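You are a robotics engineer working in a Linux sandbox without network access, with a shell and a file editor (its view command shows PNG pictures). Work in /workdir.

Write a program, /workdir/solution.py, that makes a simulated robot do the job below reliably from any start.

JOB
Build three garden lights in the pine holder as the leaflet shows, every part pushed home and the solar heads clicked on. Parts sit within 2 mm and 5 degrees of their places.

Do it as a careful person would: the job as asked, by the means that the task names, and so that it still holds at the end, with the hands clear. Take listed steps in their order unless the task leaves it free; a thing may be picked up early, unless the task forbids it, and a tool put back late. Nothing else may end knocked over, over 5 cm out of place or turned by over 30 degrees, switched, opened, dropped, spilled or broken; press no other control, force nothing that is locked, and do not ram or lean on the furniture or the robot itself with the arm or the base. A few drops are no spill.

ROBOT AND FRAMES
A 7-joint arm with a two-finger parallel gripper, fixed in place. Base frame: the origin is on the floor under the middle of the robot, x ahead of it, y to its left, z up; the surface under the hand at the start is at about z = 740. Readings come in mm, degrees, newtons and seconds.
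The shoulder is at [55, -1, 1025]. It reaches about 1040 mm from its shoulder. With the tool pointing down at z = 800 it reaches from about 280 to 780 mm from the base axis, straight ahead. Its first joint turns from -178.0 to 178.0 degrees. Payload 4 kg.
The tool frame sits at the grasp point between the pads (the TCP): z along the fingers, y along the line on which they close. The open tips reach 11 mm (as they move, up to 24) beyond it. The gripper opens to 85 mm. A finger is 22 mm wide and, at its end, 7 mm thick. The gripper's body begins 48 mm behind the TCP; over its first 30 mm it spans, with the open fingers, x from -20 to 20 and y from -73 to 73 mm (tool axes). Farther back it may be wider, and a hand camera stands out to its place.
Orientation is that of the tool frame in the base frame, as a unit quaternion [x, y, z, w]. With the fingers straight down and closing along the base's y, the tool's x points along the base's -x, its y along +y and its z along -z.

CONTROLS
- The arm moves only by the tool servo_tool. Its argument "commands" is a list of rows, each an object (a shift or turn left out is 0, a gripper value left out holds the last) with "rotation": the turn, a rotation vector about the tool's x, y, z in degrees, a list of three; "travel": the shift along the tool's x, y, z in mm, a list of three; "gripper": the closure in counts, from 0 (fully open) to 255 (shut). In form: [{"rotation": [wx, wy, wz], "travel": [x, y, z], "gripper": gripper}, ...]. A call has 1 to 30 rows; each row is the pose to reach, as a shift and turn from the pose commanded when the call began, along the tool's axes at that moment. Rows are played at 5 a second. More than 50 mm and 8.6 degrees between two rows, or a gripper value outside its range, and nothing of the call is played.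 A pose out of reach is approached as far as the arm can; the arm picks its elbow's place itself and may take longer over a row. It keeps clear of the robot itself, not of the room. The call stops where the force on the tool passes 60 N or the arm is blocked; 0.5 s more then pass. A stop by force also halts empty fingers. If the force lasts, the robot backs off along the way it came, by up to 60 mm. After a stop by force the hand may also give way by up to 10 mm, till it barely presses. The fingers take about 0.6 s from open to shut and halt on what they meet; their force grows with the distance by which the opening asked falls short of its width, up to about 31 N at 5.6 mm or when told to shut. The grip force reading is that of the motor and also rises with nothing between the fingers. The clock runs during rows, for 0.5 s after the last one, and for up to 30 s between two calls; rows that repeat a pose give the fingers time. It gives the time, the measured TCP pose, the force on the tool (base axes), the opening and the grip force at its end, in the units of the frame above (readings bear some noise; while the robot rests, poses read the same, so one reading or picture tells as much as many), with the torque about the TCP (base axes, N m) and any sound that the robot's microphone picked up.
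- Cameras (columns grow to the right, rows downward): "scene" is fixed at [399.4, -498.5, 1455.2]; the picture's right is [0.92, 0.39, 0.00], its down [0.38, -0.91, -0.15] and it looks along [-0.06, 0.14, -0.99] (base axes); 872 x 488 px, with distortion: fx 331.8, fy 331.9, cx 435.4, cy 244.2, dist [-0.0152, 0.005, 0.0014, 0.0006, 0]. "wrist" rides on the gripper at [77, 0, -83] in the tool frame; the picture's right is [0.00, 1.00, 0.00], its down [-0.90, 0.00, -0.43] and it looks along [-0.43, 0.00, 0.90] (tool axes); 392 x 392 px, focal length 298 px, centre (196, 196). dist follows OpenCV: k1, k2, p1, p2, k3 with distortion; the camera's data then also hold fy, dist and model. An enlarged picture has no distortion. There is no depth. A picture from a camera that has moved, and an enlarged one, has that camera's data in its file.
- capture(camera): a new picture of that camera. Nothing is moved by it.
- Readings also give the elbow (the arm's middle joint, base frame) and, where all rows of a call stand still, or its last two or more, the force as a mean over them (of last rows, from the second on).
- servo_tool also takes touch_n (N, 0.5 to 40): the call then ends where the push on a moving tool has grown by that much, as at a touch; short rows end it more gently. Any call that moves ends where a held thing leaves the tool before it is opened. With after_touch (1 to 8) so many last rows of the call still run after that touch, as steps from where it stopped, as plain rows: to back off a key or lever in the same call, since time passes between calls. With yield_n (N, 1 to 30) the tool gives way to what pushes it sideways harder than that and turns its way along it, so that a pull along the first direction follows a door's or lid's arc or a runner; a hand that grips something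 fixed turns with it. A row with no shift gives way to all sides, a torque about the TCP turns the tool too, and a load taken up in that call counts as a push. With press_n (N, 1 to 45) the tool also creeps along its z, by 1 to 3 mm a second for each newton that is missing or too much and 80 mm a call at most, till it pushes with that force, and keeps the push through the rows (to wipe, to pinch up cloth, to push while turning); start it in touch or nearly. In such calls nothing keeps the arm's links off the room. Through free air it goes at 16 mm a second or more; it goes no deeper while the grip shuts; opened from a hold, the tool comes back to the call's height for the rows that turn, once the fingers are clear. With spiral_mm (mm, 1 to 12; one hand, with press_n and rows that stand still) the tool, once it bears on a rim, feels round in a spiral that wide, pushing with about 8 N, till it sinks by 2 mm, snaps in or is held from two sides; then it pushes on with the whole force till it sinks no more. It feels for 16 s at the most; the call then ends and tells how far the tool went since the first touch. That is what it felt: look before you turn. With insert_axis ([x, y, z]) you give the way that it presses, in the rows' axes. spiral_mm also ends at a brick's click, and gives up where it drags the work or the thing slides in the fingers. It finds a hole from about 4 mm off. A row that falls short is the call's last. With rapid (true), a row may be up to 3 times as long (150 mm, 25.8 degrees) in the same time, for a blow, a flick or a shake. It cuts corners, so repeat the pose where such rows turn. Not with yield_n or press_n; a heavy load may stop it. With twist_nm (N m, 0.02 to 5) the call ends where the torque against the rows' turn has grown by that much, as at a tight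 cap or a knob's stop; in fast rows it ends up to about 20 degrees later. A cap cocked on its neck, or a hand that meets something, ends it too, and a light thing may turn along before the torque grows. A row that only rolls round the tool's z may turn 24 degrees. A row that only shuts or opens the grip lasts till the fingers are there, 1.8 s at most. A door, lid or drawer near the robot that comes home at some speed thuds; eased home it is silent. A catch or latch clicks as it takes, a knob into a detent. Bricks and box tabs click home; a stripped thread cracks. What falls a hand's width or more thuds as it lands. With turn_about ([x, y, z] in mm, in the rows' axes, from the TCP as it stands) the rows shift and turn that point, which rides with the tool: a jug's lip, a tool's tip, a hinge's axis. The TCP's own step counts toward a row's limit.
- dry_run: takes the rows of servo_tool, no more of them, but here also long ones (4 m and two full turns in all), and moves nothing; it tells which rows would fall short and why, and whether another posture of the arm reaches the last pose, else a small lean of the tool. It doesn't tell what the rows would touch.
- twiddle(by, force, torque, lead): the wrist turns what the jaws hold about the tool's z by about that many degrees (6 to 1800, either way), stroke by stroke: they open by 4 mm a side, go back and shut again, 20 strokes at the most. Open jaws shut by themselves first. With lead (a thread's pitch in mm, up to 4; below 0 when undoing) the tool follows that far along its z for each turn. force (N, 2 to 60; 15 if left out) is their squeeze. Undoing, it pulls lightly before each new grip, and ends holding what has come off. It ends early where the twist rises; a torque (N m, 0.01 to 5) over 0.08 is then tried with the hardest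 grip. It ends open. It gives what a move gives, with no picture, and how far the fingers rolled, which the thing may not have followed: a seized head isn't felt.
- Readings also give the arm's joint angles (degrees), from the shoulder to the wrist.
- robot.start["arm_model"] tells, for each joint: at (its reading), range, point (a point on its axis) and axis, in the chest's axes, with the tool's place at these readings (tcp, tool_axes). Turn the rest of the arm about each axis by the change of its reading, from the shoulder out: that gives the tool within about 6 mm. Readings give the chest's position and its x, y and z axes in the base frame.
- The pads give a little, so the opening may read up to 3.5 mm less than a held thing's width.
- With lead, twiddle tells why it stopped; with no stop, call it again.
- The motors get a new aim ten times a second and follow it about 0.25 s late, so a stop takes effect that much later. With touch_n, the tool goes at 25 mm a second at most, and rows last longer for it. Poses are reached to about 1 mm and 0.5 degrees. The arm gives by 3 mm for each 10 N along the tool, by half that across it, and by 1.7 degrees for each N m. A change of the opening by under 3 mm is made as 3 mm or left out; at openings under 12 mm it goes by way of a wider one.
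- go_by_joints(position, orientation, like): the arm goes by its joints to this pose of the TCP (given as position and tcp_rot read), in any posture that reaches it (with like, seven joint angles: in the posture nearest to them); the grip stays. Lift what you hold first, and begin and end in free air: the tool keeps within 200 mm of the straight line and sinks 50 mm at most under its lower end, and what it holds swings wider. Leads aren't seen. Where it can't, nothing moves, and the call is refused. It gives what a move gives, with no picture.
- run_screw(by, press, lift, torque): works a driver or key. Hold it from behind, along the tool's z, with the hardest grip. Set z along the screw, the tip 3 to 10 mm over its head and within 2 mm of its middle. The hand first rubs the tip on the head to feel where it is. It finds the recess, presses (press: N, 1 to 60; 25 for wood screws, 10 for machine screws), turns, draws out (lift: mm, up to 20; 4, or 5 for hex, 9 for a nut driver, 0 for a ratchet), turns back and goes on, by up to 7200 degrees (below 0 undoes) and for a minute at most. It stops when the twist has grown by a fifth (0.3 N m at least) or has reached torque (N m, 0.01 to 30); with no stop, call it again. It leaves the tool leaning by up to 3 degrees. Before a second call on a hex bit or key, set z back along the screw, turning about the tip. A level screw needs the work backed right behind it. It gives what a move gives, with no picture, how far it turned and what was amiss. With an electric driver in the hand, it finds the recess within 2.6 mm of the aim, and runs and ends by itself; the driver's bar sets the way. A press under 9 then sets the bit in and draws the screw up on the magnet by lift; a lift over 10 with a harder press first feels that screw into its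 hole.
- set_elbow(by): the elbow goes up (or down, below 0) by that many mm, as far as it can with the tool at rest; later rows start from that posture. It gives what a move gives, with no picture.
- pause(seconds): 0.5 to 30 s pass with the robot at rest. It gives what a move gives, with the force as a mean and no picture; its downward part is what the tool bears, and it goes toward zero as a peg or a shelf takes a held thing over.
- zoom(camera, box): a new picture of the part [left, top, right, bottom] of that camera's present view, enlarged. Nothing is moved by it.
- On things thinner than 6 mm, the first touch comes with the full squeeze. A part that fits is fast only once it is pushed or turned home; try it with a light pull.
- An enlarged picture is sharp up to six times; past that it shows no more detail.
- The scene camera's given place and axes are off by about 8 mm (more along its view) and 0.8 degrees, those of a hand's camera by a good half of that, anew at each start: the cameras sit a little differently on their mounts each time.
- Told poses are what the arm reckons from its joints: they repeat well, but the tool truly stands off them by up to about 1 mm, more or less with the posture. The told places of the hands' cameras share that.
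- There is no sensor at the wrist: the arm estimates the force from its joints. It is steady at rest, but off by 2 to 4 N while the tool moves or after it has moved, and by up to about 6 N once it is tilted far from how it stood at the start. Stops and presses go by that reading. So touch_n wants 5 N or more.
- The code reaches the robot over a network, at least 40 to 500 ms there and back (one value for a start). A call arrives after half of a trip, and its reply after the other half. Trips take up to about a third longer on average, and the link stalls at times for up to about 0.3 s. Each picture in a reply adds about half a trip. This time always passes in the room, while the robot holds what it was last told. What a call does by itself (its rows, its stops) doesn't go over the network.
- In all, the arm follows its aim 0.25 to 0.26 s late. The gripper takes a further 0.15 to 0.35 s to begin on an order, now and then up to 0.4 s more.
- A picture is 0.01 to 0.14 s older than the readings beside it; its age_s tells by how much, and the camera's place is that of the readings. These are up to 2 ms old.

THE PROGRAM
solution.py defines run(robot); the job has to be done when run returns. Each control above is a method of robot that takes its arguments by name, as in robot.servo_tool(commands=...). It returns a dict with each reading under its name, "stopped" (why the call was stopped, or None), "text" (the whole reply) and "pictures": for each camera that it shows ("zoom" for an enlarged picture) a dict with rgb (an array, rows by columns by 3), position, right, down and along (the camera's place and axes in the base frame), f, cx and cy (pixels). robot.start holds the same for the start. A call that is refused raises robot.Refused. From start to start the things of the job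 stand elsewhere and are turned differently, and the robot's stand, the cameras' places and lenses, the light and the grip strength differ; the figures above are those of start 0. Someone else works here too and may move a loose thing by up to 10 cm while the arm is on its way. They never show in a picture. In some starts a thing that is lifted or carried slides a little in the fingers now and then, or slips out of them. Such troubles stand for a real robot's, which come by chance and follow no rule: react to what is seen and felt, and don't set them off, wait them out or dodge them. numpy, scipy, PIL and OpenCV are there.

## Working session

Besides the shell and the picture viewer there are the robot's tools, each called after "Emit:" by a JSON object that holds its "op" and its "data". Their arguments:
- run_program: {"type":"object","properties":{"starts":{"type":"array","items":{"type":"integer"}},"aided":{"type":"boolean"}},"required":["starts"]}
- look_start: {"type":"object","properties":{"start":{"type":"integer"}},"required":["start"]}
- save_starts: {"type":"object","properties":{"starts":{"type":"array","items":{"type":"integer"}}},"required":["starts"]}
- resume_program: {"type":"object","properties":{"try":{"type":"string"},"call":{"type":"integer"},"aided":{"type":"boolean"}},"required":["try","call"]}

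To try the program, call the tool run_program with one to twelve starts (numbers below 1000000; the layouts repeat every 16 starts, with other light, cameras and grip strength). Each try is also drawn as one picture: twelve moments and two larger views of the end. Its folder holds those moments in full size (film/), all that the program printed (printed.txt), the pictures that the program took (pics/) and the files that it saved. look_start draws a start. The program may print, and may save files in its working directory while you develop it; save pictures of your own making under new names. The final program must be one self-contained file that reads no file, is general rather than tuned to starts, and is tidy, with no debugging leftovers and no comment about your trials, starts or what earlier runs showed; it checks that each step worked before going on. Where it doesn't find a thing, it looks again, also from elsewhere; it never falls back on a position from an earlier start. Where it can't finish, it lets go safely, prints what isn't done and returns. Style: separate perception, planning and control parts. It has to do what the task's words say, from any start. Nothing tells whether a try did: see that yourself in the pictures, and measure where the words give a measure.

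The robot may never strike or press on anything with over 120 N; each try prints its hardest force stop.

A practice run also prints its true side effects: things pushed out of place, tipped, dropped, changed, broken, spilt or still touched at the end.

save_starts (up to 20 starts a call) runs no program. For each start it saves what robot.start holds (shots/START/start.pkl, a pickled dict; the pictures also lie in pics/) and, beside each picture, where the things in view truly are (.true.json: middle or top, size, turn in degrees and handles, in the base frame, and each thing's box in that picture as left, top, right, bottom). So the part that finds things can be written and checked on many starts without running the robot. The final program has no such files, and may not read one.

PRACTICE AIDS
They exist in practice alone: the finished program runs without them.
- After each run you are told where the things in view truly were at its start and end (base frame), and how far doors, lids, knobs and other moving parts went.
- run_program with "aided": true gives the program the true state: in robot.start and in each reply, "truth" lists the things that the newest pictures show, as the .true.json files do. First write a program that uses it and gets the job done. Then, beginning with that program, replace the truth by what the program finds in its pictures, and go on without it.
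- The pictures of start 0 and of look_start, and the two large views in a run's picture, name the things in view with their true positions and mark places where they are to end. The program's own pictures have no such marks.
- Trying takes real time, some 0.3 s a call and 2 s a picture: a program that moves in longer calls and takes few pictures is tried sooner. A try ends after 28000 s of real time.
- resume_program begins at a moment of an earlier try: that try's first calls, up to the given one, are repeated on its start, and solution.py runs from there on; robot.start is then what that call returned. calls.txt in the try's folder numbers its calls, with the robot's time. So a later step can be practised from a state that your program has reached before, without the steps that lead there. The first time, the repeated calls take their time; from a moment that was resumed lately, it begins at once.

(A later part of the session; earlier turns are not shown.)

```bash
cd /workdir/dev; sed -n 58,210p src/c_planning.py
```

```text
        excess = hypot(arm[0], arm[1]) - sqrt(max(self.longest ** 2 - arm[2] ** 2, 0.0))
        return pose.moved(-max(excess, 0.0) * heading(bearing(arm)))

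    def swings(self, first, last):
        """Postures on the way to another, in swings that can also be followed by rows.

        The pose does not fix the roll of a straight wrist. So the wrist bends through only
        while it is rolled level, and rolls in short swings while it is nearly straight.
        """
        stops = [first, last]
        if first[5] * last[5] < 0:
            for nod in self.BENT * np.sign([last[5], first[5]]):
                share = np.clip((nod - first[5]) / (last[5] - first[5]), 0, 1)
                *arm, roll, _, spin = first + share * (last - first)
                stops.insert(1, np.clip([*arm, 0.0, nod, roll + spin], -self.limits, self.limits))
        postures = []
        for a, b in zip(stops, stops[1:]):
            count = max(np.max(np.abs(b - a) / self.SWING),
                        abs(b[4] - a[4]) / (2 * max(min(abs(a[5]), abs(b[5])), self.BENT)))
            postures += list(np.linspace(a, b, int(count) + 2)[1:])
        return postures


class Obstacles:
    """The table with the boxes and round parts on it, for telling clearances."""

    def __init__(self, boxes, parts):
        self.boxes = list(boxes)
        self.middles = np.array([part.middle for part in parts]).reshape(-1, 3)
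        self.axes = np.array([part.axis for part in parts]).reshape(-1, 3)
        self.radii = np.array([part.shape.radius for part in parts])
        self.halves = np.array([part.shape.length / 2 for part in parts])

    def clearance(self, spheres):
        """The least gap between the spheres and the things on the table."""
        points, gaps = spheres[:, :3], np.full(len(spheres), 500.0)
        for box in self.boxes:
            beyond = np.abs((points - box.pose.p) @ box.pose.R) - box.half
            gaps = np.minimum(gaps, self._distance(beyond))
        if len(self.radii):
            offsets = points[:, None] - self.middles
            along = np.einsum("ijk,jk->ij", offsets, self.axes)
            across = np.sqrt(np.abs(np.einsum("ijk,ijk->ij", offsets, offsets) - along ** 2))
            beyond = np.stack([across - self.radii, np.abs(along) - self.halves], axis=-1)
            gaps = np.minimum(gaps, self._distance(beyond).min(axis=1))
        return float((gaps - spheres[:, 3]).min())

    def room(self, place):
        """How far the table is free round a place."""
        return self.clearance(np.array([[*place[:2], TABLE_Z + 10, 0.0]]))

    @staticmethod
    def _distance(beyond):
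        return norm(np.maximum(beyond, 0.0), axis=-1) + np.minimum(beyond.max(axis=-1), 0.0)


class Body:
    """What moves with the tool: the hand at an opening and the part that it holds."""

    def __init__(self, kinematics, opening, held=None):
        self.kinematics = kinematics
        self.spheres = hand_spheres(round(opening))
        if held is not None:
            ends = held.rings(10)
            skin = np.concatenate([ends, (ends[1:] + ends[:-1]) / 2]).reshape(-1, 3)
            self.spheres = np.vstack([self.spheres, np.column_stack([skin, np.ones(len(skin))])])

    def gap_to(self, part):
        """The least gap to a part (tool frame)."""
        return Obstacles([], [part]).clearance(self.spheres)

    def has_room_for(self, held):
        """Whether a part between the fingers stays clear of the rest of the hand."""
        return Obstacles([], [held]).clearance(self.spheres[self.spheres[:, 3] > 1]) > 1

    def clearance(self, joints, obstacles):
        """The least gap to anything. The table's height is sure, so its gap counts more."""
        pose = self.kinematics.forward(joints)
        forearm = np.linspace(self.kinematics.wrist(pose), self.kinematics.elbow(joints), 8)
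        spheres = np.block([[pose.apply(self.spheres[:, :3]), self.spheres[:, 3:]],
                            [forearm, np.full((8, 1), 46.0)]])
        over_table = spheres[:, 2] - spheres[:, 3] - TABLE_Z
        over_table *= np.where(spheres[:, 3] > 1, 1.0, 10.0)
        return min(obstacles.clearance(spheres), over_table.min())

    def cost(self, poses, obstacles):
        """How awkward the worst of some poses is; infinite if one is out of reach or too tight."""
        worst = 0.0
        for pose in poses:
            joints = self.kinematics.joints(pose)
            gap = -1.0 if joints is None else self.clearance(joints, obstacles)
            if gap < 2.5:
                return np.inf
            bend, roll, nod, spin = np.abs(joints[3:])
            worst = max(worst, max(22 - gap, 0) ** 2 / 6 + max(30 - bend, bend - 138, 0)
                        + max(roll - 50, 0) + max(nod - 105, 0) + max(15 - nod, 0) * (1 + roll / 40)
                        + 0.04 * spin + max(spin - 125, 0))
        return worst


class Route:
    """A way by the joints from a posture through some poses, with the gaps along it."""
    STEP = np.array([1.2, 1.2, 2.0, 1.5, 3.0, 2.5, 6.0])

    def __init__(self, posture, stops, body, obstacles):
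        kinematics = body.kinematics
        self.stops, self.postures = stops, [posture]
        for stop in stops:
            joints = kinematics.nearest_joints(kinematics.drawn_in(stop))
            joints = np.clip(joints, -kinematics.limits - 2, kinematics.limits + 2)
            if stop is not stops[-1]:
                joints[5] = np.copysign(max(abs(joints[5]), kinematics.BENT), joints[5])
            self.postures += kinematics.swings(self.postures[-1], joints)
        self.gaps = np.array([
            body.clearance(joints, obstacles) for a, b in zip(self.postures, self.postures[1:])
            for joints in np.linspace(a, b, int(np.max(np.abs(b - a) / self.STEP)) + 2)])
        self.risk = np.exp(-self.gaps / 3).sum()

    def keeps(self, gap):
        """Whether it keeps so far from everything, or about as far as its ends do."""
        return self.gaps.min() >= min(self.gaps[0], self.gaps[-1], gap) - 2.0


def plan_route(posture, goal, body, obstacles):
    """The postures along a clear way to a pose, or None.

    The lowest clear way up, across and down is taken. Failing that, the highest one is bent
    here and there for as long as that helps.
    """
    start = body.kinematics.forward(posture)
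    low, high = sorted((start.p[2], goal.p[2]))
    for height in np.arange(low, max(high, 1130) + 36, 35):
        tops = [end.moved((height - end.p[2]) * UP) for end in (start, goal) if height > end.p[2]]
        route = Route(posture, tops + [goal], body, obstacles)
        if route.keeps(25):
            return route.postures[1:]
    stops = [start.towards(tops[0], 0.3), *tops, goal.towards(tops[1], 0.3), goal]
    route, dice = Route(posture, stops, body, obstacles), np.random.default_rng(0)
    for index in [0, 1, 2, 3] * 40:
        if route.keeps(15):
            break
        stops = list(route.stops)
        stops[index] = Pose(stops[index].p + dice.normal(0, 20, 3),
                            rotation(dice.normal(0, 7, 3)) @ stops[index].R)
        route = min(route, Route(posture, stops, body, obstacles), key=lambda way: way.risk)
    return route.postures[1:] if route.keeps(5) else None


@dataclass(frozen=True, eq=False)
class Hold:
    """A pose of the tool with a part between the fingers."""
    cost: float
    pose: Pose
```

```bash
cd /workdir/dev; cat src/d_control.py src/e_job.py
```

```text
# ======================================================================================
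# Control: the arm and the gripper
# ======================================================================================

class Setback(Exception):
    """A step did not work out. It may be tried again after a new look."""


class Arm:
    """Plays poses as servo rows and keeps track of the pose that was last commanded."""
    MOST_ROWS = 30
    TOUCH = 7.0
    GIVE = 0.3              # mm for each newton
    SWIVEL = np.array([0.8, 0, 1, 0, 0, 0, 0])      # moves the elbow aside, but hardly the hand

    def __init__(self, robot, kinematics):
        self.robot, self.kinematics = robot, kinematics
        self.reading = robot.start
        self.commanded = self.pose
        self.snapped = False
        self.still = True

    @property
    def pose(self):
        return Pose(np.array(self.reading["position"], float),
                    Rotation.from_quat(self.reading["tcp_rot"]).as_matrix())

    @property
    def joints(self):
        return np.array(self.reading["joint angles"], float)

    @property
    def opening(self):
        return self.reading["opening"]

    @property
    def force(self):
        return np.array(self.reading.get("mean force", self.reading["ft_force"]), float)

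    def _note(self, reading, aim):
        """Take in a reply. Tells whether the call ran to its end."""
        self.reading, self.still = reading, False
        self.snapped |= "snap" in str(reading.get("heard"))
        whole = not reading["stopped"] and "out of reach" not in reading["text"]
        self.commanded = aim if whole else self.pose
        return whole

    def play(self, poses, opening=None, **options):
        """One servo call with a row for each pose. Tells whether it ran to its end."""
        rows = []
        for pose in poses:
            shift, turn = self.commanded.step_to(pose)
            rows.append({"travel": shift.tolist(), "rotation": turn.tolist()})
            if opening is not None:
                rows[-1]["gripper"] = round(255 * (1 - min(opening / FULL_OPENING, 1.0)))
        try:
            return self._note(self.robot.servo_tool(commands=rows, **options), poses[-1])
        except self.robot.Refused as refusal:
            raise Setback("a move was refused") from refusal

    def follow(self, route, step=35.0, **options):
        """Go along a route through free air, easing in and out."""
        route = [self.commanded] + list(route)
        lengths = [max(norm(shift) / step, norm(turn) / 7.0, 1e-6)
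                   for shift, turn in (a.step_to(b) for a, b in zip(route, route[1:]))]
        marks = np.concatenate([[0.0], np.cumsum(lengths)])
        count = int(marks[-1]) + 3
        pace = np.minimum(np.minimum(np.arange(count), np.arange(count)[::-1]) + 1, 3)
        places = np.interp(np.cumsum(pace) / pace.sum() * marks[-1], marks, range(len(route)))
        poses = [route[int(at)].towards(route[int(at) + 1], at % 1) for at in places[:-1]]
        poses += [route[-1]] * 2
        for first in range(0, len(poses), self.MOST_ROWS):
            if not self.play(poses[first:first + self.MOST_ROWS], **options):
                return False
        self.commanded = self.commanded.towards(self.pose, 0.5)
        return True

    def feel_along(self, route):
        """Go slowly along a route until something is touched. Tells whether the way was free."""
        return self.follow(route, step=4, touch_n=self.TOUCH)

    def swing(self, joints):
        """Go to a posture by the joints. If that is refused, try with the elbow a little aside
        of it, and lastly go the same way by rows."""
        way = [self.kinematics.forward(stop) for stop in np.linspace(self.joints, joints, 12)[1:]]
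        pose = way[-1]
        for aside in (0, -12, -24):
            try:
                reading = self.robot.go_by_joints(
                    position=pose.p.tolist(), like=(joints + aside * self.SWIVEL).tolist(),
                    orientation=Rotation.from_matrix(pose.R).as_quat().tolist())
            except self.robot.Refused:
                continue
            return self._note(reading, pose)
        return self.follow(way)

    def take(self, route):
        """Swing through some postures. Gives up, and tells so, where the wrist goes astray."""
        for joints in route:
            if not self.swing(joints):
                raise Setback("the arm was stopped on its way")
            if joints is not route[-1] and abs(self.joints[4] - joints[4]) > 35:
                return False
        return True

    def settle(self):
        """Let the arm come to rest, so that its reading holds for the next pictures."""
        if not self.still:
            self._note(self.robot.pause(seconds=0.5), self.commanded)
            self.still = True

    def align(self, pose, within):
        """Creep down onto a pose that is close by, taking out the sideways error on the way."""
        for share in (0.45, 0.55, 1, 1, 1, 1):
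            self.settle()
            stage = pose.moved((1 - share) * (self.pose.p[2] - pose.p[2]) * UP)
            shift, turn = self.pose.step_to(stage)
            miss = pose.p - self.pose.p
            if norm(miss[:2]) < within and abs(miss[2]) < 1.2 and norm(turn) < 0.6:
                break
            aim = Pose(self.commanded.apply(shift), self.commanded.R @ rotation(turn))
            self.play(subdivide([self.commanded, aim], 4, 3) + [aim])

    def lower(self, depth, step):
        """Go straight down until something is touched. Tells whether the way was free."""
        step = max(step, depth / (self.MOST_ROWS - 2))
        poses = subdivide([self.commanded, self.commanded.moved(-depth * UP)], step, 5)
        return self.play(poses + poses[-1:], touch_n=self.TOUCH)

    def press(self, line, floor, force, rest):
        """Push down a plumb line until it snaps, the force is up by so much or at the floor."""
        snapped = self.snapped
        for _ in range(14):
            missing = force - (self.force[2] - rest)
            if missing < 1 or self.pose.p[2] < floor or self.snapped != snapped:
                break
            shift = 0.8 * (line - self.pose.p) * LEVEL - min(0.5 + self.GIVE * missing, 3.5) * UP
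            aim = self.commanded.moved(shift)
            if not self.play([self.commanded.towards(aim, 0.5), aim, aim]):
                break
        self.play([Pose(self.pose.p, self.commanded.R)] * 2)

    def set_opening(self, opening):
        self.play([self.commanded] * 3, opening=opening)


# ======================================================================================
# The job
# ======================================================================================

class Builder:
    """Works through the leaflet: each kind of part goes onto all lights before the next."""
    LOOKOUTS = ((540, 30), (560, 40), (430, 15))     # distance from the shoulder, lean
    LOOKOUT_HEIGHT = 1170.0
    GAP = 9.0               # between a held part and what it goes on, while lining up
    HOME = 1.0              # a part that stands no higher than this over its seat is home
    PUSHES = (30, 36, 42)
    TRIES = 14              # for each part, the looks after setbacks counted in

    def __init__(self, robot):
        self.robot = robot
        self.kinematics = Kinematics(robot.start)
        self.arm = Arm(robot, self.kinematics)
        self.eyes = Eyes(robot, self.arm)
        self.bench = self.planner = self.bearings = None
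        self.held = None

    # ---- Moving about ----

    def lookout(self, direction, distance, lean):
        x, y, _ = self.kinematics.shoulder + distance * heading(direction)
        return Pose(np.array([x, y, self.LOOKOUT_HEIGHT]), tool_axes(direction, lean))

    def direction_of(self, place):
        return bearing(place - self.kinematics.shoulder)

    def travel(self, goal, opening=None):
        """Go to a pose by a clear route. The fingers narrow before it and widen after it."""
        if opening is not None and opening < self.arm.opening - 3:
            self.arm.set_opening(opening)
        obstacles = self.planner.obstacles() if self.planner else Obstacles([], [])
        body = Body(self.kinematics, self.arm.opening, self.held)
        for _ in range(4):
            route = plan_route(self.arm.joints, goal, body, obstacles)
            if route is None:
                raise Setback("there is no clear way")
            if self.arm.take(route):
                break
        else:
            raise Setback("the wrist does not turn as planned")
        if opening is not None and opening > self.arm.opening + 3:
            self.arm.set_opening(opening)

    def rise(self, height):
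        if not self.arm.follow([self.kinematics.drawn_in(self.arm.commanded.moved(height * UP))],
                               step=20):
            raise Setback("the arm could not rise")

    # ---- Looking round ----

    def sweep(self, distance, lean):
        """Stop at lookouts all along the table and give the view from each."""
        directions = np.linspace(self.bearings[0] + 12, self.bearings[1] - 12, 5)
        if self.direction_of(self.arm.pose.p) > directions[2]:
            directions = directions[::-1]
        for direction in directions:
            self.travel(self.lookout(direction, distance, lean), FULL_OPENING)
            yield self.eyes.wide()

    def find_bench(self):
        """Find the table and the holder, and calibrate the hand camera on the holder."""
        shoulder = self.kinematics.shoulder
        scene = self.robot.capture(camera="scene")["pictures"]["scene"]
        self.bearings = table_bearings(View(scene), shoulder)
        if self.bearings is None:
            self.bearings = bearing(scene["position"] - shoulder) + np.array([-60, 60])
        ready = self.lookout(self.direction_of(self.arm.pose.p), 480, 15)
        self.arm.swing(self.kinematics.nearest_joints(ready))
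        views = []
        for distance, lean in self.LOOKOUTS:
            views += self.sweep(distance, lean)
            holes = find_holder(views)
            if holes is not None:
                break
        else:
            raise Setback("the holder was not found")
        pictures = [view.picture for view in views]
        for yaw, lean in ((-90, 0), (0, 25), (90, 0)):
            axes = tool_axes(bearing(holes[1] - shoulder) + yaw, lean)
            self.travel(Pose(holes[1] - axes @ CAMERA.apply(280 * UP), axes))
            pictures.append(self.eyes.wide().picture)
        calibration = calibrate(pictures, holes)
        if calibration is None:
            raise Setback("the holder's holes were not seen well enough")
        self.eyes.mount, holes = calibration
        self.bench = Bench(holes)
        self.bench.map_out([View(view.picture, self.eyes.mount) for view in views], shoulder)
        self.planner = Planner(self.kinematics, self.bench)

    def survey(self, manner):
        """Find all loose parts afresh, from further lookouts while some are missing."""
        self.travel(self.lookout(self.direction_of(self.arm.pose.p), *self.LOOKOUTS[0]))
        self.bench.loose = []
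        for distance, lean in self.LOOKOUTS:
            views, doubtful = [], []
            for view in self.sweep(distance, lean):
                views.append(view)
                doubtful += self.eyes.scan(self.bench, view, manner)
            self.eyes.puzzle_out(self.bench, doubtful)
            if not self.bench.lacking(self.bench.parts):
                return
            self.bench.map_out(views, self.kinematics.shoulder)

    def look_round(self, place):
        """Find the loose parts near a place afresh, and all of them if one is then missing."""
        self.travel(self.lookout(self.direction_of(place), *self.LOOKOUTS[0]), FULL_OPENING)
        self.bench.loose = [part for part in self.bench.loose
                            if norm((part.middle - place)[:2]) > 150]
        self.eyes.puzzle_out(self.bench, self.eyes.scan(self.bench, self.eyes.wide(), TOPPLED))
        if self.bench.lacking(self.bench.parts):
            self.survey(TOPPLED)

    # ---- Taking a part ----

    def push_clear(self, light):
        """Push a part for a light out of a corner in which it cannot be gripped."""
        stroke = self.planner.next_stroke(light)
        if stroke is not None:
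            self.travel(self.planner.over(stroke[0]), 0)
            self.arm.feel_along(stroke)
            self.rise(self.planner.HOVER)

    def approach(self, light):
        """Go over the part that is to be taken next, and give the grasp as seen from there."""
        for _ in range(4):
            grasp = self.planner.next_grasp(light)
            if grasp is None:
                self.push_clear(light)
                raise Setback(f"no {light.needs.name} could be gripped")
            self.travel(self.planner.over(grasp.pose), grasp.opening)
            self.bench.forget(grasp.part)
            part = self.eyes.locate(grasp.part)
            if part is None or norm(part.waist - grasp.part.waist) > 3:
                part = self.eyes.find_near(self.bench, grasp.part)
            if part is None:
                self.bench.missed.append(grasp.part)
                break
            self.bench.note(part)
            if norm(part.waist - grasp.part.waist) < 3 and part.axis @ grasp.part.axis > 0.99:
                pose = pose_with(grasp.held, part, grasp.pose.R[:, 1])
                return replace(grasp, pose=pose, part=part)
        raise Setback(f"the {grasp.part.shape.name} is not where it was")

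    def fetch(self, light):
        """Take a part for a light and lift it."""
        grasp = self.approach(light)
        shape = grasp.part.shape
        self.bench.missed.append(grasp.part)
        self.arm.follow([grasp.pose.moved(45 * UP)])
        self.arm.align(grasp.pose.moved(40 * UP), within=1.5)
        if not self.arm.lower(40, 5):
            raise Setback(f"the fingers met something beside the {shape.name}")
        self.arm.align(grasp.pose, within=0.9)
        seen = self.eyes.locate(grasp.part)
        if seen is None or norm(seen.waist - grasp.part.waist) > 4.5:
            raise Setback(f"the {shape.name} is not between the fingers")
        held = grasp.part.carried_by(self.arm.pose.inverse())
        self.arm.set_opening(0)
        if abs(self.arm.opening - held.width) > 6:
            self.arm.set_opening(grasp.opening)
            raise Setback(f"the fingers did not close on the {shape.name}")
        self.held = held
        self.bench.missed.pop()
        self.bench.forget(grasp.part)
        self.rise(self.planner.HOVER)

    def is_holding(self):
        return self.held is not None and self.arm.opening > 8

    def check_hold(self):
        if not self.is_holding():
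            raise Setback(f"the {self.held.shape.name} is not in the fingers")

    def look_at_held(self):
        """Measure how the part sits in the fingers now. Gives the view if it was made out."""
        self.check_hold()
        seen, view = self.eyes.in_hand(self.held)
        self.held = seen or self.held
        return view if seen else None

    # ---- Fitting a part ----

    def squaring_yaw(self, view):
        """A yaw at which the stripes of the held head run across the holder, as in the leaflet."""
        upright = pose_for(self.held, Part(HEAD, ORIGIN.p, UP), 0)
        return self.bench.yaw + 90 - bearing(upright.R @ stripe_direction(view, self.held))

    def choose_seating(self, light):
        """How to set the held part on a light."""
        view = self.look_at_held()
        if self.held.shape is HEAD and view is not None:
            yaw = self.squaring_yaw(view)
            return self.planner.seating(self.held, light, (yaw, yaw + 180))
        return self.planner.seating(self.held, light)

    def insert(self, light, yaw):
        """Line the held part up over a light and lower it. Tells whether it has gone in."""
        seat = light.seat()
        shape = seat.shape
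        start = seat.moved((shape.overlap + self.GAP) * UP)
        self.travel(pose_for(self.held, start.moved(12 * UP), yaw))
        for nudge in [0 * X] * 2 + [heading(yaw + 60 * i) for i in (0, 3, 1, 4, 2, 5)]:
            view = self.look_at_held()
            if view is None:
                break
            if shape is HEAD:
                yaw += np.clip(wrap(self.squaring_yaw(view) - yaw, 180), -15, 15)
            self.arm.align(pose_for(self.held, start.moved(shape.play * nudge), yaw),
                           within=min(shape.play / 3, 0.9))
            line, rest = self.arm.pose.p, self.arm.force[2]
            home = self.planner.seating_pose(self.held, light, yaw).p[2]
            self.arm.lower(line[2] - home - 0.6 * shape.tight, 2.0)
            if self.arm.pose.p[2] - home < shape.caught:
                if shape.tight:
                    self.arm.press(line, home - 2, 26, rest)
                return True
            self.rise(line[2] - self.arm.commanded.p[2])
        return False

    def let_go(self):
        self.arm.set_opening(self.held.shape.free_opening)
        self.held = None
        self.rise(self.planner.HOVER)

    def lay_over(self, light):
        """Lay the held part on the table so that it can be taken in a better way."""
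        hold = self.planner.lay_overs(self.held.shape, light)(self.held)
        if hold.cost == np.inf:
            raise Setback(f"there is no place to lay the {self.held.shape.name} down")
        self.travel(self.planner.over(hold.pose))
        self.look_at_held()
        pose = pose_for(self.held, hold.part, yaw_of(hold.pose))
        self.arm.follow([self.planner.over(pose, 60)])
        if not self.arm.feel_along([pose.moved(12 * UP)]):
            self.bench.unclear.append(hold.part.middle)
            self.rise(self.planner.HOVER)
            raise Setback(f"something lies where the {self.held.shape.name} was to be laid")
        self.arm.lower(12, 1.5)
        self.bench.note(hold.part)
        self.let_go()

    def fingertips_on(self, light):
        """The next part of a light as if held under the fingertips, and the yaw to push it at."""
        opening, height = light.needs.shoulder
        tips = Part(light.needs, (tip_reach(opening) + height) * UP, -UP)
        return tips, yaw_of(self.planner.seating(tips, light).pose)

    def push_home(self, light, part, force):
        """Push a part down on its light with the fingertips. Tells how proud it then feels."""
        tips, yaw = self.fingertips_on(light)
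        touching = pose_for(tips, replace(part, axis=UP), yaw)
        home = pose_for(tips, light.seat(), yaw).p[2]
        self.bench.note(part)
        self.travel(touching.moved(45 * UP), part.shape.shoulder[0])
        self.bench.forget(part)
        self.arm.follow([touching.moved(20 * UP)])
        self.arm.align(touching.moved(self.GAP * UP), within=0.9)
        line, rest = self.arm.pose.p, self.arm.force[2]
        self.arm.lower(self.GAP + 3, 1.5)
        self.arm.press(line, home - 3, force, rest)
        proud = self.arm.pose.p[2] - home
        self.rise(self.planner.HOVER - 15)
        self.arm.set_opening(FULL_OPENING)
        return proud

    def finish(self, light, part):
        """See that the part on a light is home, pushing it if need be, and enter it as done."""
        seat, felt = light.seat(), np.inf
        shape = seat.shape
        for force in self.PUSHES + (None,):
            if part is None:
                raise Setback(f"the {shape.name} is not on the light")
            seen = part.foot[2] - seat.foot[2]
            clicked = shape is not HEAD or self.arm.snapped or force is None
            if min(seen, felt) < (self.HOME if shape.tight else 4) and clicked:
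                sight = part.waist - self.arm.pose.apply(CAMERA.p)
                part = part.moved(-seen * sight / min(sight[2], -0.7 * norm(sight)))
                light.parts.append(seat if shape is SPIKE else part)
                return
            if force is not None:
                felt = self.push_home(light, part, force if shape.tight else force / 3)
                part = self.eyes.on_light(light)
        raise Setback(f"the {shape.name} does not go home")

    def inspect(self, light):
        """Look at a light from close by for the part that it needs next."""
        tips, yaw = self.fingertips_on(light)
        lift = light.needs.overlap + 60
        self.travel(pose_for(tips, light.seat(), yaw).moved(lift * UP), FULL_OPENING)
        return self.eyes.on_light(light)

    def add_part(self, light):
        """Fetch a part and fit it on a light, or lay it where it can be taken better."""
        if self.held is None:
            self.fetch(light)
        seating = self.choose_seating(light)
        self.arm.snapped = False
        if seating.cost == np.inf:
            self.lay_over(light)
        elif self.insert(light, yaw_of(seating.pose)):
            self.let_go()
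            self.finish(light, self.eyes.on_light(light))
        else:
            self.lay_over(light)
            if light.parts:
                light.parts.pop()
                self.finish(light, self.inspect(light))

    # ---- The whole job ----

    def advance(self):
        if self.bench is None:
            self.find_bench()
            self.survey(LAID_OUT)
        else:
            self.add_part(self.planner.next_light())

    def recover(self):
        """After a setback, see what the hand holds, what is on a light by it and how things lie."""
        self.arm.settle()
        if self.bench is None or self.is_holding():
            return
        self.held, place = None, self.arm.pose.p
        self.rise(np.clip(1100 - place[2], 1, self.planner.HOVER))
        for light in self.bench.lights:
            if light.needs is not None and norm((place - light.hole)[:2]) < 45:
                part = self.inspect(light)
                if part is not None:
                    return self.finish(light, part)
        self.look_round(place)

    def withdraw(self):
        """Put down whatever is still held and take the hand clear of the work."""
        self.arm.settle()
        if self.is_holding():
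            self.lay_over(self.planner.next_light())
        self.travel(self.lookout(self.direction_of(self.arm.pose.p), *self.LOOKOUTS[-1]),
                    FULL_OPENING)

    def undone(self):
        """A line for each part that is not on its light yet."""
        counts = [len(light.parts) for light in self.bench.lights] if self.bench else [0] * 3
        return [f"the {shape.name} of light {number}"
                for number, count in enumerate(counts, 1) for shape in STEPS[count:]]

    def attempt(self, step):
        """Take a step. Tells whether it worked."""
        try:
            step()
        except Setback as setback:
            print(f"Setback: {setback}.")
            return False
        return True

    def build(self):
        tries, worked = Counter(), True
        while self.undone() and tries[len(self.undone())] < self.TRIES:
            tries[len(self.undone())] += 1
            worked = self.attempt(self.advance if worked else self.recover)
        if not any(self.attempt(self.withdraw) for _ in range(3)):
            print("Not done: the hand is not clear of the work.")
        print(f"Not done: {', '.join(self.undone())}." if self.undone() else "The lights are built.")


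def run(robot):
    Builder(robot).build()
```

```bash
cd /workdir/dev; cat sc6.py; cat wrap.py; cat wrap_m.py; cat ed.py; cat ps2.sh; cat sm.sh; ls /workdir; ls /workdir/runs 2>/dev/null | tail -30
```

```text
from sc import *
M=[Box(Pose(np.array([-60.,180,1110]),np.eye(3)),np.array([27.,27,400])),Box(Pose(np.array([14.,180,1537]),rot_y(-35)),np.array([37.,73,49]))]
def gap(q):
    q=np.array(q,float);P=K.forward(q);e=K.elbow(q);S=np.c_[np.vstack([np.linspace(K.shoulder,e,12),np.linspace(e,K.wrist(P),12)]),np.full(24,46.)]
    return [round(Obstacles([m],[]).clearance(S)) for m in M]
A=[];R=[]
for g in sorted(glob.glob('../runs/0[12]*/log.txt')):
    if g.split('/')[2]<'014': continue
    was=False
    for l in open(g):
        if 'REFUSED' in l and 'like' in l:
            q=eval(re.search(r"'like': (\[[^]]*\])",l).group(1))
            if not was: R.append((*gap(q),round(q[0]),round(q[1])))
            was=True;continue
        m=re.search(r' q (\[[^]]*\])',l)
        if m and l.startswith('#'):
            q=eval(m.group(1));was=False
            if q[0]>55 or q[1]<5: A.append((*gap(q),*q[:4],l.split()[1][:2],g.split('/')[2][-3:],'blocked' in l))
print('refused',sorted({r for r in R if min(r[:2])<60},key=lambda r:r[1]))
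for i in (0,1): print('accepted',str(sorted({a for a in A if not a[-1] and a[-2]!='100'},key=lambda a:a[i])[:14]).replace(' ','').replace(',False',''))
print('100',[a[:2] for a in A if a[-1]][:12])
import sys; sys.path.insert(0,'/workdir/dev')
import dbg
def run(robot): dbg.go(robot)
import sys; sys.path.insert(0,'/workdir/dev')
import dbg,core
from core import *
def job(R):
    b=Builder(R);A=b.arm
    def go(q,n):
        for j in np.linspace(A.joints,q,n+1)[1:]:
            P=b.kinematics.forward(j)
            r=R.go_by_joints(position=P.p.tolist(),like=j.tolist(),orientation=Rotation.from_matrix(P.R).as_quat().tolist())
            if not A._note(r,P): raise RuntimeError('stopped')
    q=A.joints.copy();q[0]=-20;q[1]=25;q[2]=0;q[3]=70;go(q,3)
    go(np.array([-30,35,0,35,0,40,0.]),2)
    go(np.array([-30,65,0,-35,0,60,0.]),1)
    go(np.array([-30,72,0,-58,0,-104,90.]),5)
    b.eyes.wide()
    for d in (40,-85):
        q=A.joints.copy();q[0]+=d;q[5]=-110;go(q,3);b.eyes.wide()
def run(robot): dbg.go(robot,job)
def sub(p,*pairs):
    s=open(p).read()
    for a,b in pairs:
        assert s.count(a)==1,(p,a,s.count(a))
        s=s.replace(a,b)
    open(p,'w').write(s)
def between(p,a,b,new):
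    s=open(p).read();i=s.index(a);j=s.index(b,i) if b else len(s)
    open(p,'w').write(s[:i]+new+s[j:])
A,B,C,D,E=['/workdir/dev/src/'+n+'.py' for n in 'a_geometry b_perception c_planning d_control e_job'.split()]
export OMP_NUM_THREADS=1 OPENBLAS_NUM_THREADS=1; python3 ps2.py 0 1 2 3 4 5 6 7 > /tmp/p1.txt 2>&1 & python3 ps2.py 8 9 10 11 12 13 14 15 > /tmp/p2.txt 2>&1; wait; cat /tmp/p1.txt /tmp/p2.txt
# sm.sh runprefix: summary of runs
for d in /workdir/runs/$1*/; do echo "== $(basename $d) parts $(grep -c 'on_light.*-> <' $d/log.txt) snaps $(grep -c snap $d/log.txt) $(grep END $d/log.txt)"; grep -n '!!\|>> push_home\|>> lay_over\|thud\|Error\|out of reach' $d/log.txt | sed -E 's/<light[^>]*>//; s/ F \[.*q \[[^]]*\]//' | cut -c1-${2:-170}; done
dev
pics
runs
shots
solution.py
start0
024_start78
024_start85
024_start86
025_start85
025_start86
025_start87
025_start88
026_start85
026_start86
026_start87
026_start89
027_start90
027_start91
027_start92
027_start93
028_start100
028_start101
028_start102
028_start103
028_start104
028_start105
028_start94
028_start95
028_start96
028_start97
028_start98
028_start99
029_start1
029_start100
030_start100
```

```bash
cd /workdir/dev; sed -n 1,400p src/b_perception.py
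```

```text
# ======================================================================================
# Perception: pictures, outlines, calibration and finding things
# ======================================================================================

CAMERA_AXES = ("right", "down", "along")
WOOD_TINT = -0.58           # wood is less blue than the table by at least this


class View:
    """A picture with its camera. mount is the camera's shift and turn off its told place."""

    def __init__(self, picture, mount=np.zeros(6)):
        self.picture = picture
        self.rgb = picture["rgb"]
        axes = np.column_stack([picture[name] for name in CAMERA_AXES])
        left, _, right = np.linalg.svd(axes)
        told = Pose(np.array(picture["position"], float), left @ right)
        self.pose = Pose(told.apply(mount[:3]), told.R @ rotation(mount[3:]))
        self.focal = picture["f"]
        self.centre = np.array([picture["cx"], picture["cy"]]) - 0.5
        self.size = np.array(self.rgb.shape[1::-1])

    def project(self, points):
        local = (points - self.pose.p) @ self.pose.R
        return local[..., :2] / np.maximum(local[..., 2:], 5.0) * self.focal + self.centre

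    def scale(self, points):
        """Pixels per millimetre at the points."""
        return self.focal / np.maximum((points - self.pose.p) @ self.pose.R[:, 2], 5.0)

    def on_level(self, pixels, z):
        rays = (pixels - self.centre) / self.focal @ self.pose.R[:, :2].T + self.pose.R[:, 2]
        return self.pose.p + rays * (z - self.pose.p[2]) / np.minimum(rays[..., 2:], -0.02)

    def shows(self, pixels, margin=0.0):
        return np.all((pixels >= margin) & (pixels <= self.size - 1 - margin), axis=-1)

    def lookup(self, image, pixels):
        index = np.clip(np.rint(pixels).astype(int), 0, self.size - 1)
        return image[index[..., 1], index[..., 0]]

    def cover(self, lumps, grow=0):
        """The pixels that the convex hulls of some point sets cover."""
        mask = np.zeros(self.rgb.shape[:2], np.uint8)
        for points in lumps:
            hull = cv2.convexHull(np.rint(self.project(points)).astype(np.int32))
            cv2.fillConvexPoly(mask, hull, 1)
        return grown(mask, grow)


def blueness_of(rgb):
    return np.log((rgb[..., 2] + 6) / (rgb[..., 0] + 6))


def disc(radius):
    return cv2.getStructuringElement(cv2.MORPH_ELLIPSE, (2 * int(radius) + 1,) * 2)


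def grown(mask, radius):
    return cv2.dilate(mask.astype(np.uint8), disc(radius)) > 0


def shrunk(mask, radius):
    return ~grown(~mask, radius)


def pixels_of(mask):
    return np.argwhere(mask)[:, ::-1].astype(float)


def blobs(mask, least):
    """The pixels of each connected patch that has at least so many."""
    count, labels, stats, _ = cv2.connectedComponentsWithStats(mask.astype(np.uint8))
    return [pixels_of(labels == i) for i in range(1, count) if stats[i, cv2.CC_STAT_AREA] >= least]


def part_lumps(part):
    rings = part.rings(20)
    return list(np.concatenate([rings[:-1], rings[1:]], axis=1))


def finger_lumps(pose, opening):
    gap, tip = opening / 2, tip_reach(opening)
    sections = ((12, gap, gap + 8, tip), (13, gap, gap + 20, tip - 38),
                (20, gap, gap + 32, tip - 42), (20, 12, 72, -55))
    lumps = []
    for side in (-1, 1):
        rings = [[(sx * x, side * y, z) for sx in (-1, 1) for y in (inner, outer)]
                 for x, inner, outer, z in sections]
        lumps += [pose.apply(np.array(a + b)) for a, b in zip(rings, rings[1:])]
    return lumps


# ---- Fitting a part's outline to a picture --------------------------------------------

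@dataclass(frozen=True, eq=False)
class Outline:
    points: np.ndarray      # on the part's visible edges
    normals: np.ndarray     # outwards, square to the edge and to the line of sight
    contrast: np.ndarray

    def select(self, keep):
        return Outline(self.points[keep], self.normals[keep], self.contrast[keep])

    def in_picture(self, view):
        pixels = view.project(self.points)
        along = np.cross(self.normals, unit(self.points - view.pose.p))
        along = unit(view.project(self.points + 0.1 * along) - pixels)
        across = view.project(self.points + 0.1 * self.normals) - pixels
        return pixels, unit(across - along * np.sum(across * along, axis=1, keepdims=True))


def edge_samples(shape, eye_radius, eye_height, spacing=2.5):
    """Rows of radius, height, angle, radial and upward run (0 on circles), contrast, is-rim."""
    corners = np.array([(0, shape.profile[0][1])] + [point[:2] for point in shape.profile]
                       + [(0, shape.length)], float)
    runs = np.diff(corners, axis=0)
    sideways = runs[:, 1] * eye_radius
    ahead = -runs[:, 1] * corners[:-1, 0] - runs[:, 0] * (eye_height - corners[:-1, 1])

    def circle(radius, share=1.0):
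        return np.linspace(0, 2 * np.pi, int(share * max(40, 2 * np.pi * radius / spacing)), False)

    rows = []
    for i, (radius, height, contrast) in enumerate(shape.profile):
        if contrast is None:
            continue
        fin = height < shape.finned
        if runs[i, 0] * runs[i + 1, 1] > runs[i, 1] * runs[i + 1, 0] and not fin:
            angles = circle(radius)
            facing = np.outer(np.cos(angles), sideways[i:i + 2]) + ahead[i:i + 2]
            rows += [(radius, height, a, 0, 0, contrast, 0) for a in angles[facing.prod(1) < 0]]
        if abs(ahead[i + 1]) < abs(sideways[i + 1]) or fin:
            angle = acos(0.0 if fin else -ahead[i + 1] / sideways[i + 1])
            spoke = np.array([cos(angle), sin(angle), 0.0])
            sight = unit(radius * spoke + (-eye_radius, 0, height - eye_height))
            run = runs[i + 1, 0] * spoke + runs[i + 1, 1] * UP
            count = int(sqrt(max(run @ run - (run @ sight) ** 2, 0.0)) / spacing) + 1
            rows += [(*(corners[i + 1] + (k + 0.5) / count * runs[i + 1]), side * angle,
                      *runs[i + 1], contrast, 0) for k in range(count) for side in (-1, 1)]
    for radius, height, contrast in shape.rims:
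        face_on = min(1.0, 1.5 * abs(eye_height - height) / hypot(eye_radius, eye_height - height))
        rows += [(radius, height, a, 0, 0, contrast, 1) for a in circle(radius, face_on)]
    return np.array(rows, float)


def outline(part, eye):
    """The silhouette of a part and the rims that are seen from the eye."""
    shape, offset = part.shape, eye - part.foot
    eye_height = offset @ part.axis
    across = unit(np.cross(part.axis, offset + 1e-3 * X))
    frame = np.column_stack([np.cross(across, part.axis), across, part.axis])
    eye = offset @ frame
    radius, height, angle, run, rise, contrast, is_rim = edge_samples(shape, eye[0], eye_height).T
    spokes = np.column_stack([np.cos(angle), np.sin(angle), np.zeros_like(angle)])
    points = spokes * radius[:, None] + np.outer(height, UP)
    tangents = np.where(rise[:, None] > 0, spokes * run[:, None] + np.outer(rise, UP),
                        np.cross(UP, spokes))
    sight = unit(points - eye)
    normals = unit(np.cross(tangents, sight))
    normals *= np.where(np.sum(normals * spokes, axis=1) < 0, -1, 1)[:, None]

    depths = np.arange(-60.5, 61, 1.5)
    probes = points[:, None] + depths[:, None] * sight[:, None]
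    radii, heights = np.array([point[:2] for point in shape.profile], float).T
    girth = np.minimum(*(np.interp(probes[..., 2] + slack, heights, radii, 0, 0)
                         for slack in (-0.2, 0.2)))
    inside = (norm(probes[..., :2], axis=2) < girth - 0.3) & (probes[..., 2] > shape.finned)
    far_end = (2 * height > shape.length) != (2 * eye_height > shape.length)
    hidden = far_end & (not shape.lifted) if shape.clear else inside[:, depths < 0].any(axis=1)
    seen = np.where(is_rim > 0, ~hidden, ~inside.any(axis=1))
    return Outline(points @ frame.T + part.foot, normals @ frame.T, contrast).select(seen)


def edge_strength(slopes, contrast):
    """How well colour slopes [..., rgb] across an edge suit its expected contrast."""
    return np.where(contrast == 0, np.sqrt(np.mean(slopes ** 2, axis=-1)),
                    contrast * slopes.mean(axis=-1))


@dataclass(frozen=True, eq=False)
class Match:
    part: Part
    quality: float          # how well its outline lies on edges of the picture, 0 to 1
    points: int = 0         # how many points of the outline this rests on


AT_REST = (5, 5, 0.3, 0.3, 0.3, 6)
ASLANT = (5, 5, 2, 6, 6, 6)
IN_GRIP = (0.5, 0.3, 0.5, 0.3, 1, 0.3)


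class Matcher:
    """Fits outlines to one picture. Hidden pixels and points under a height are left out.

    A reach is how far to search along x, y and z. A freedom is how far a part is likely to
    be shifted along and turned about them.
    """
    FAINT = 0.12            # the weakest slope that counts, in root grey levels per mm
    LEAST_POINTS = 16
    COARSE, FINE = 2.5, 0.8

    def __init__(self, view, near, hidden=None, above=-np.inf):
        self.view, self.hidden, self.above = view, hidden, above
        self.scale = float(view.scale(near))
        rgb = view.rgb.astype(np.float32)
        self.colours = cv2.GaussianBlur(rgb, (0, 0), max(0.7, 0.2 * self.scale))
        self.slopes = {}
        for step in (self.COARSE, self.FINE):
            tones = cv2.GaussianBlur(np.sqrt(rgb + 4), (0, 0), max(0.8, 0.5 * step * self.scale))
            self.slopes[step] = np.stack(np.gradient(tones * self.scale, axis=(1, 0)), axis=2)

    def visible(self, part):
        """The edges in view and the number of points that they are to be judged by."""
        edges = outline(part, self.view.pose.p)
        edges = edges.select(edges.points[:, 2] > self.above)
        pixels = self.view.project(edges.points)
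        keep = self.view.shows(pixels, 3)
        if self.hidden is not None:
            keep &= ~self.view.lookup(self.hidden, pixels)
        return edges.select(keep), max(keep.sum(), 0.6 * len(keep), self.LEAST_POINTS)

    def search(self, part, reach, step, drag=0.0):
        """The best match on a grid of shifts, each millimetre of which counts drag against it."""
        edges, count = self.visible(part)
        if len(edges.points) < self.LEAST_POINTS:
            return Match(part, 0.0)
        share = len(edges.points) / count
        edges = edges.select(slice(None, None, 3 if step == self.COARSE else 1))
        counts = (np.array(reach) / step).astype(int)
        shifts = step * (np.indices(2 * counts + 1).reshape(3, -1).T - counts)
        pixels = self.view.project(edges.points + shifts[:, None])
        slopes = self.view.lookup(self.slopes[step], pixels)
        u, v = edges.in_picture(self.view)[1].astype(np.float32).T[..., None]
        square = edge_strength(slopes[:, :, 0] * u + slopes[:, :, 1] * v, edges.contrast)
        askew = np.abs(slopes[:, :, 1] * u - slopes[:, :, 0] * v).mean(axis=-1)
        votes = np.maximum(square - 1.5 * askew, 0) / (np.abs(square) + self.FAINT / 2)
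        scores = share * np.mean(votes * self.view.shows(pixels), axis=1)
        best = np.argmax(scores - drag * norm(shifts, axis=1))
        return Match(part.moved(shifts[best]), float(scores[best]), count)

    def offsets(self, edges, window):
        """How far outside each outline point its edge lies in the picture, and how sure it is."""
        pixels, across = edges.in_picture(self.view)
        reach = max(2.5, window * self.scale)
        steps = np.arange(-int(2 * reach) - 2, int(2 * reach) + 3) / 2
        grid = (pixels[:, None] + steps[:, None] * across[:, None]).astype(np.float32)
        colours = cv2.remap(self.colours, grid, None, cv2.INTER_CUBIC,
                            borderMode=cv2.BORDER_REPLICATE)
        level = 2 * np.sqrt(colours.mean(axis=(1, 2), keepdims=True) + 4)
        slopes = (colours[:, 2:] - colours[:, :-2]) * self.scale / level
        strength = edge_strength(slopes, edges.contrast[:, None])
        before, middle, after = strength[:, :-2], strength[:, 1:-1], strength[:, 2:]
        peaks = np.where((middle >= before) & (middle > after), np.maximum(middle, 0), 0)
        steps = steps[2:-2]
        best = np.arange(len(pixels)), (np.sqrt(peaks) * np.exp(-(steps / reach) ** 2)).argmax(1)
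        bend = np.minimum(before[best] - 2 * middle[best] + after[best], -1e-9)
        found = steps[best[1]] + np.clip(0.25 * (before[best] - after[best]) / bend, -0.5, 0.5)
        per_mm = np.sum((self.view.project(edges.points + edges.normals) - pixels) * across, 1)
        return found / per_mm, np.clip(peaks[best] / self.FAINT - 0.5, 0, 1)

    def refine(self, part, freedom):
        """Draw the outline onto the edges next to it."""
        stiffness, total = (0.6 / np.array(freedom)) ** 2, np.zeros(6)
        for window in (2.0, 1.5, 1.0, 1.0, 0.7, 0.7):
            edges, _ = self.visible(part)
            if len(edges.points) < self.LEAST_POINTS:
                return Match(part, 0.0)
            offsets, sureness = self.offsets(edges, window)
            levers = np.radians(np.cross(edges.points - part.waist, edges.normals))
            effect = np.hstack([edges.normals, levers])
            step, spread = np.zeros(6), max(0.3 * window, part.shape.slack)
            for _ in range(3):
                weights = sureness / (1 + ((offsets - effect @ step) / spread) ** 2)
                step = np.linalg.solve((effect.T * weights) @ effect + np.diag(stiffness),
                                       (effect.T * weights) @ offsets - stiffness * total)
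            total += step
            part = part.turned(step[3:]).moved(step[:3])
        return self.search(part, (0, 0, 0), self.FINE)

    def fits(self, guesses, reach, freedom, count=2):
        """Search from every guess, coarsely and then finely, and refine so many; the best first."""
        def best(matches, count):
            return sorted(matches, key=lambda match: -match.quality * sqrt(match.points))[:count]

        if max(reach) > 6:
            rough = best((self.search(guess, reach, self.COARSE) for guess in guesses), count + 2)
            guesses, reach = [match.part for match in rough], np.minimum(reach, 3.5)
        close = best((self.search(guess, reach, self.FINE) for guess in guesses), count)
        return best((self.refine(match.part, freedom) for match in close), count)

    def follow_slide(self, held):
        """The best fit of a held part (tool frame). Slides are rare, and long ones the rarest."""
        def slide(match):
            return hypot(norm(match.part.waist - held.waist),
                         angle_between(match.part.axis, held.axis))

        def score(match):
            return match.quality - 0.025 * min(slide(match), 2) - 0.0003 * slide(match) ** 2

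        guesses = [self.search(held.turned(turn * Y), (10, 0, 10), self.FINE, drag=0.005)
                   for turn in np.arange(-24, 25, 1.5)]
        guesses = [held] + [match.part for match in sorted(guesses, key=score)[-6:]]
        return max((self.refine(guess, IN_GRIP) for guess in guesses), key=score)

    def colour_bonus(self, part, table_blueness):
        """What the colours add to a match's quality.

        A part must look as dark or as clear as it should. A toppled one has faint edges, but it
        fills its outline with a colour that is neither the table's nor that of wood.
        """
        light = self.colours.mean(axis=2)
        free = np.ones(light.shape, bool) if self.hidden is None else ~self.hidden
        cover = self.view.cover(part_lumps(part))
        inside = cover & free
        around = grown(cover, 9 * self.scale) & ~grown(cover, 2 * self.scale) & free
        if not (inside.any() and around.any()):
            return -1.0
        shade = light / np.percentile(light[free], 70)
        dark = (shade < 0.55) | (shade > 1.35) & (part.shape.clear and not part.is_lying)
        panel_down = part.shape is HEAD and part.tilt > 135
        least, most = (0, 0.2) if panel_down else part.shape.dark
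        if not least <= dark[inside].mean() <= most:
            return -1.0
        if not (part.is_lying or panel_down):
            return 0.0
        tint = blueness_of(cv2.GaussianBlur(self.colours, (0, 0), 1.5)) - table_blueness
        other = (WOOD_TINT < tint) & (tint < -0.1) | (shade < 0.4)
        return 0.3 * (other[inside].mean() - 2 * other[around].mean() - 0.5)


def stripe_direction(view, head):
    """The direction of the stripes on a solar head's panel."""
    tones = cv2.GaussianBlur(np.sqrt(view.rgb.mean(axis=2, dtype=np.float32)), (0, 0),
                             0.25 * float(view.scale(head.top)))
    grid = np.stack(np.meshgrid(np.arange(-14, 15), np.arange(-17, 17, 0.4), 0), axis=-1)[:, :, 0]
    frame = frame_along(head.axis)

    def sharpness(angle):
        pixels = view.project(head.top + grid @ (frame @ rot_z(angle)).T).astype(np.float32)
        ridges = np.diff(cv2.remap(tones, pixels, None, cv2.INTER_LINEAR), 2, axis=0)
        return np.sum(np.tanh(ridges / 0.2).mean(axis=1) ** 2)

    angles = np.arange(0, 180, 0.5)
    scores = ndimage.gaussian_filter1d([sharpness(angle) for angle in angles], 1.5, mode="wrap")
    return frame @ heading(angles[scores.argmax()])


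# ---- Colours and furniture ------------------------------------------------------------

class Colours:
    """Sorts the pixels of a wide picture into blue table, wood and other things on the table."""

    def __init__(self, view):
        rgb = cv2.GaussianBlur(view.rgb.astype(np.float32), (0, 0), 1.0)
        blueness, light = blueness_of(rgb), rgb.mean(axis=2) + 6
        lit = light > 0.6 * np.median(light)
        bluish = lit & (blueness >= np.percentile(blueness[lit], 88))
        for _ in range(3):
            self.table_blueness = np.median(blueness[bluish])
            tint = blueness - self.table_blueness
            bluish = lit & (np.abs(tint) < 0.1)
        self.light = light / np.median(light[bluish])
        self.table = (np.abs(tint) < 0.11) & (self.light > 0.4)
        self.wood = (tint < WOOD_TINT) & (self.light > 0.33)
        hull = np.zeros(light.shape, np.uint8)
        patches = blobs(shrunk(self.table, 2), 0.004 * light.size)
        if patches:
            cv2.fillConvexPoly(hull, cv2.convexHull(np.vstack(patches).astype(np.int32)), 1)
        self.within = hull > 0
        self.other = self.within & ~self.table & ~self.wood
        self.glassy = self.table & (light > 1.02 * ndimage.median_filter(light, 9))


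def table_bearings(view, shoulder):
    """The bearings from the shoulder between which the blue table lies, or None."""
    patches = blobs(shrunk(Colours(view).table, 2), 1500)
    if not patches:
        return None
    points = view.on_level(np.vstack(patches), TABLE_Z) - shoulder
    points = points[norm(points[:, :2], axis=1) < 900]
    if len(points) < 500:
        return None
    return np.percentile(np.degrees(np.arctan2(points[:, 1], points[:, 0])), [0.5, 99.5])


def holes_in(view):
    """The places of dark round holes in wood, taken to be at the holder's height."""
    colours = Colours(view)
    around = cv2.morphologyEx(colours.light, cv2.MORPH_CLOSE, disc(16))
    in_wood = cv2.blur(colours.wood.astype(np.float32), (35, 35)) > 0.3
    holes = []
    for pixels in blobs((colours.light < 0.55 * around) & in_wood, 25):
        place = view.on_level(pixels.mean(axis=0), HOLDER_TOP)
        if 80 < len(pixels) / view.scale(place) ** 2 < 400:
            match = Matcher(view, place).refine(Part(HOLE, place, UP), (10, 10) + (0.01,) * 4)
            if match.quality > 0.7:
                holes.append(match.part.foot)
    return holes
```

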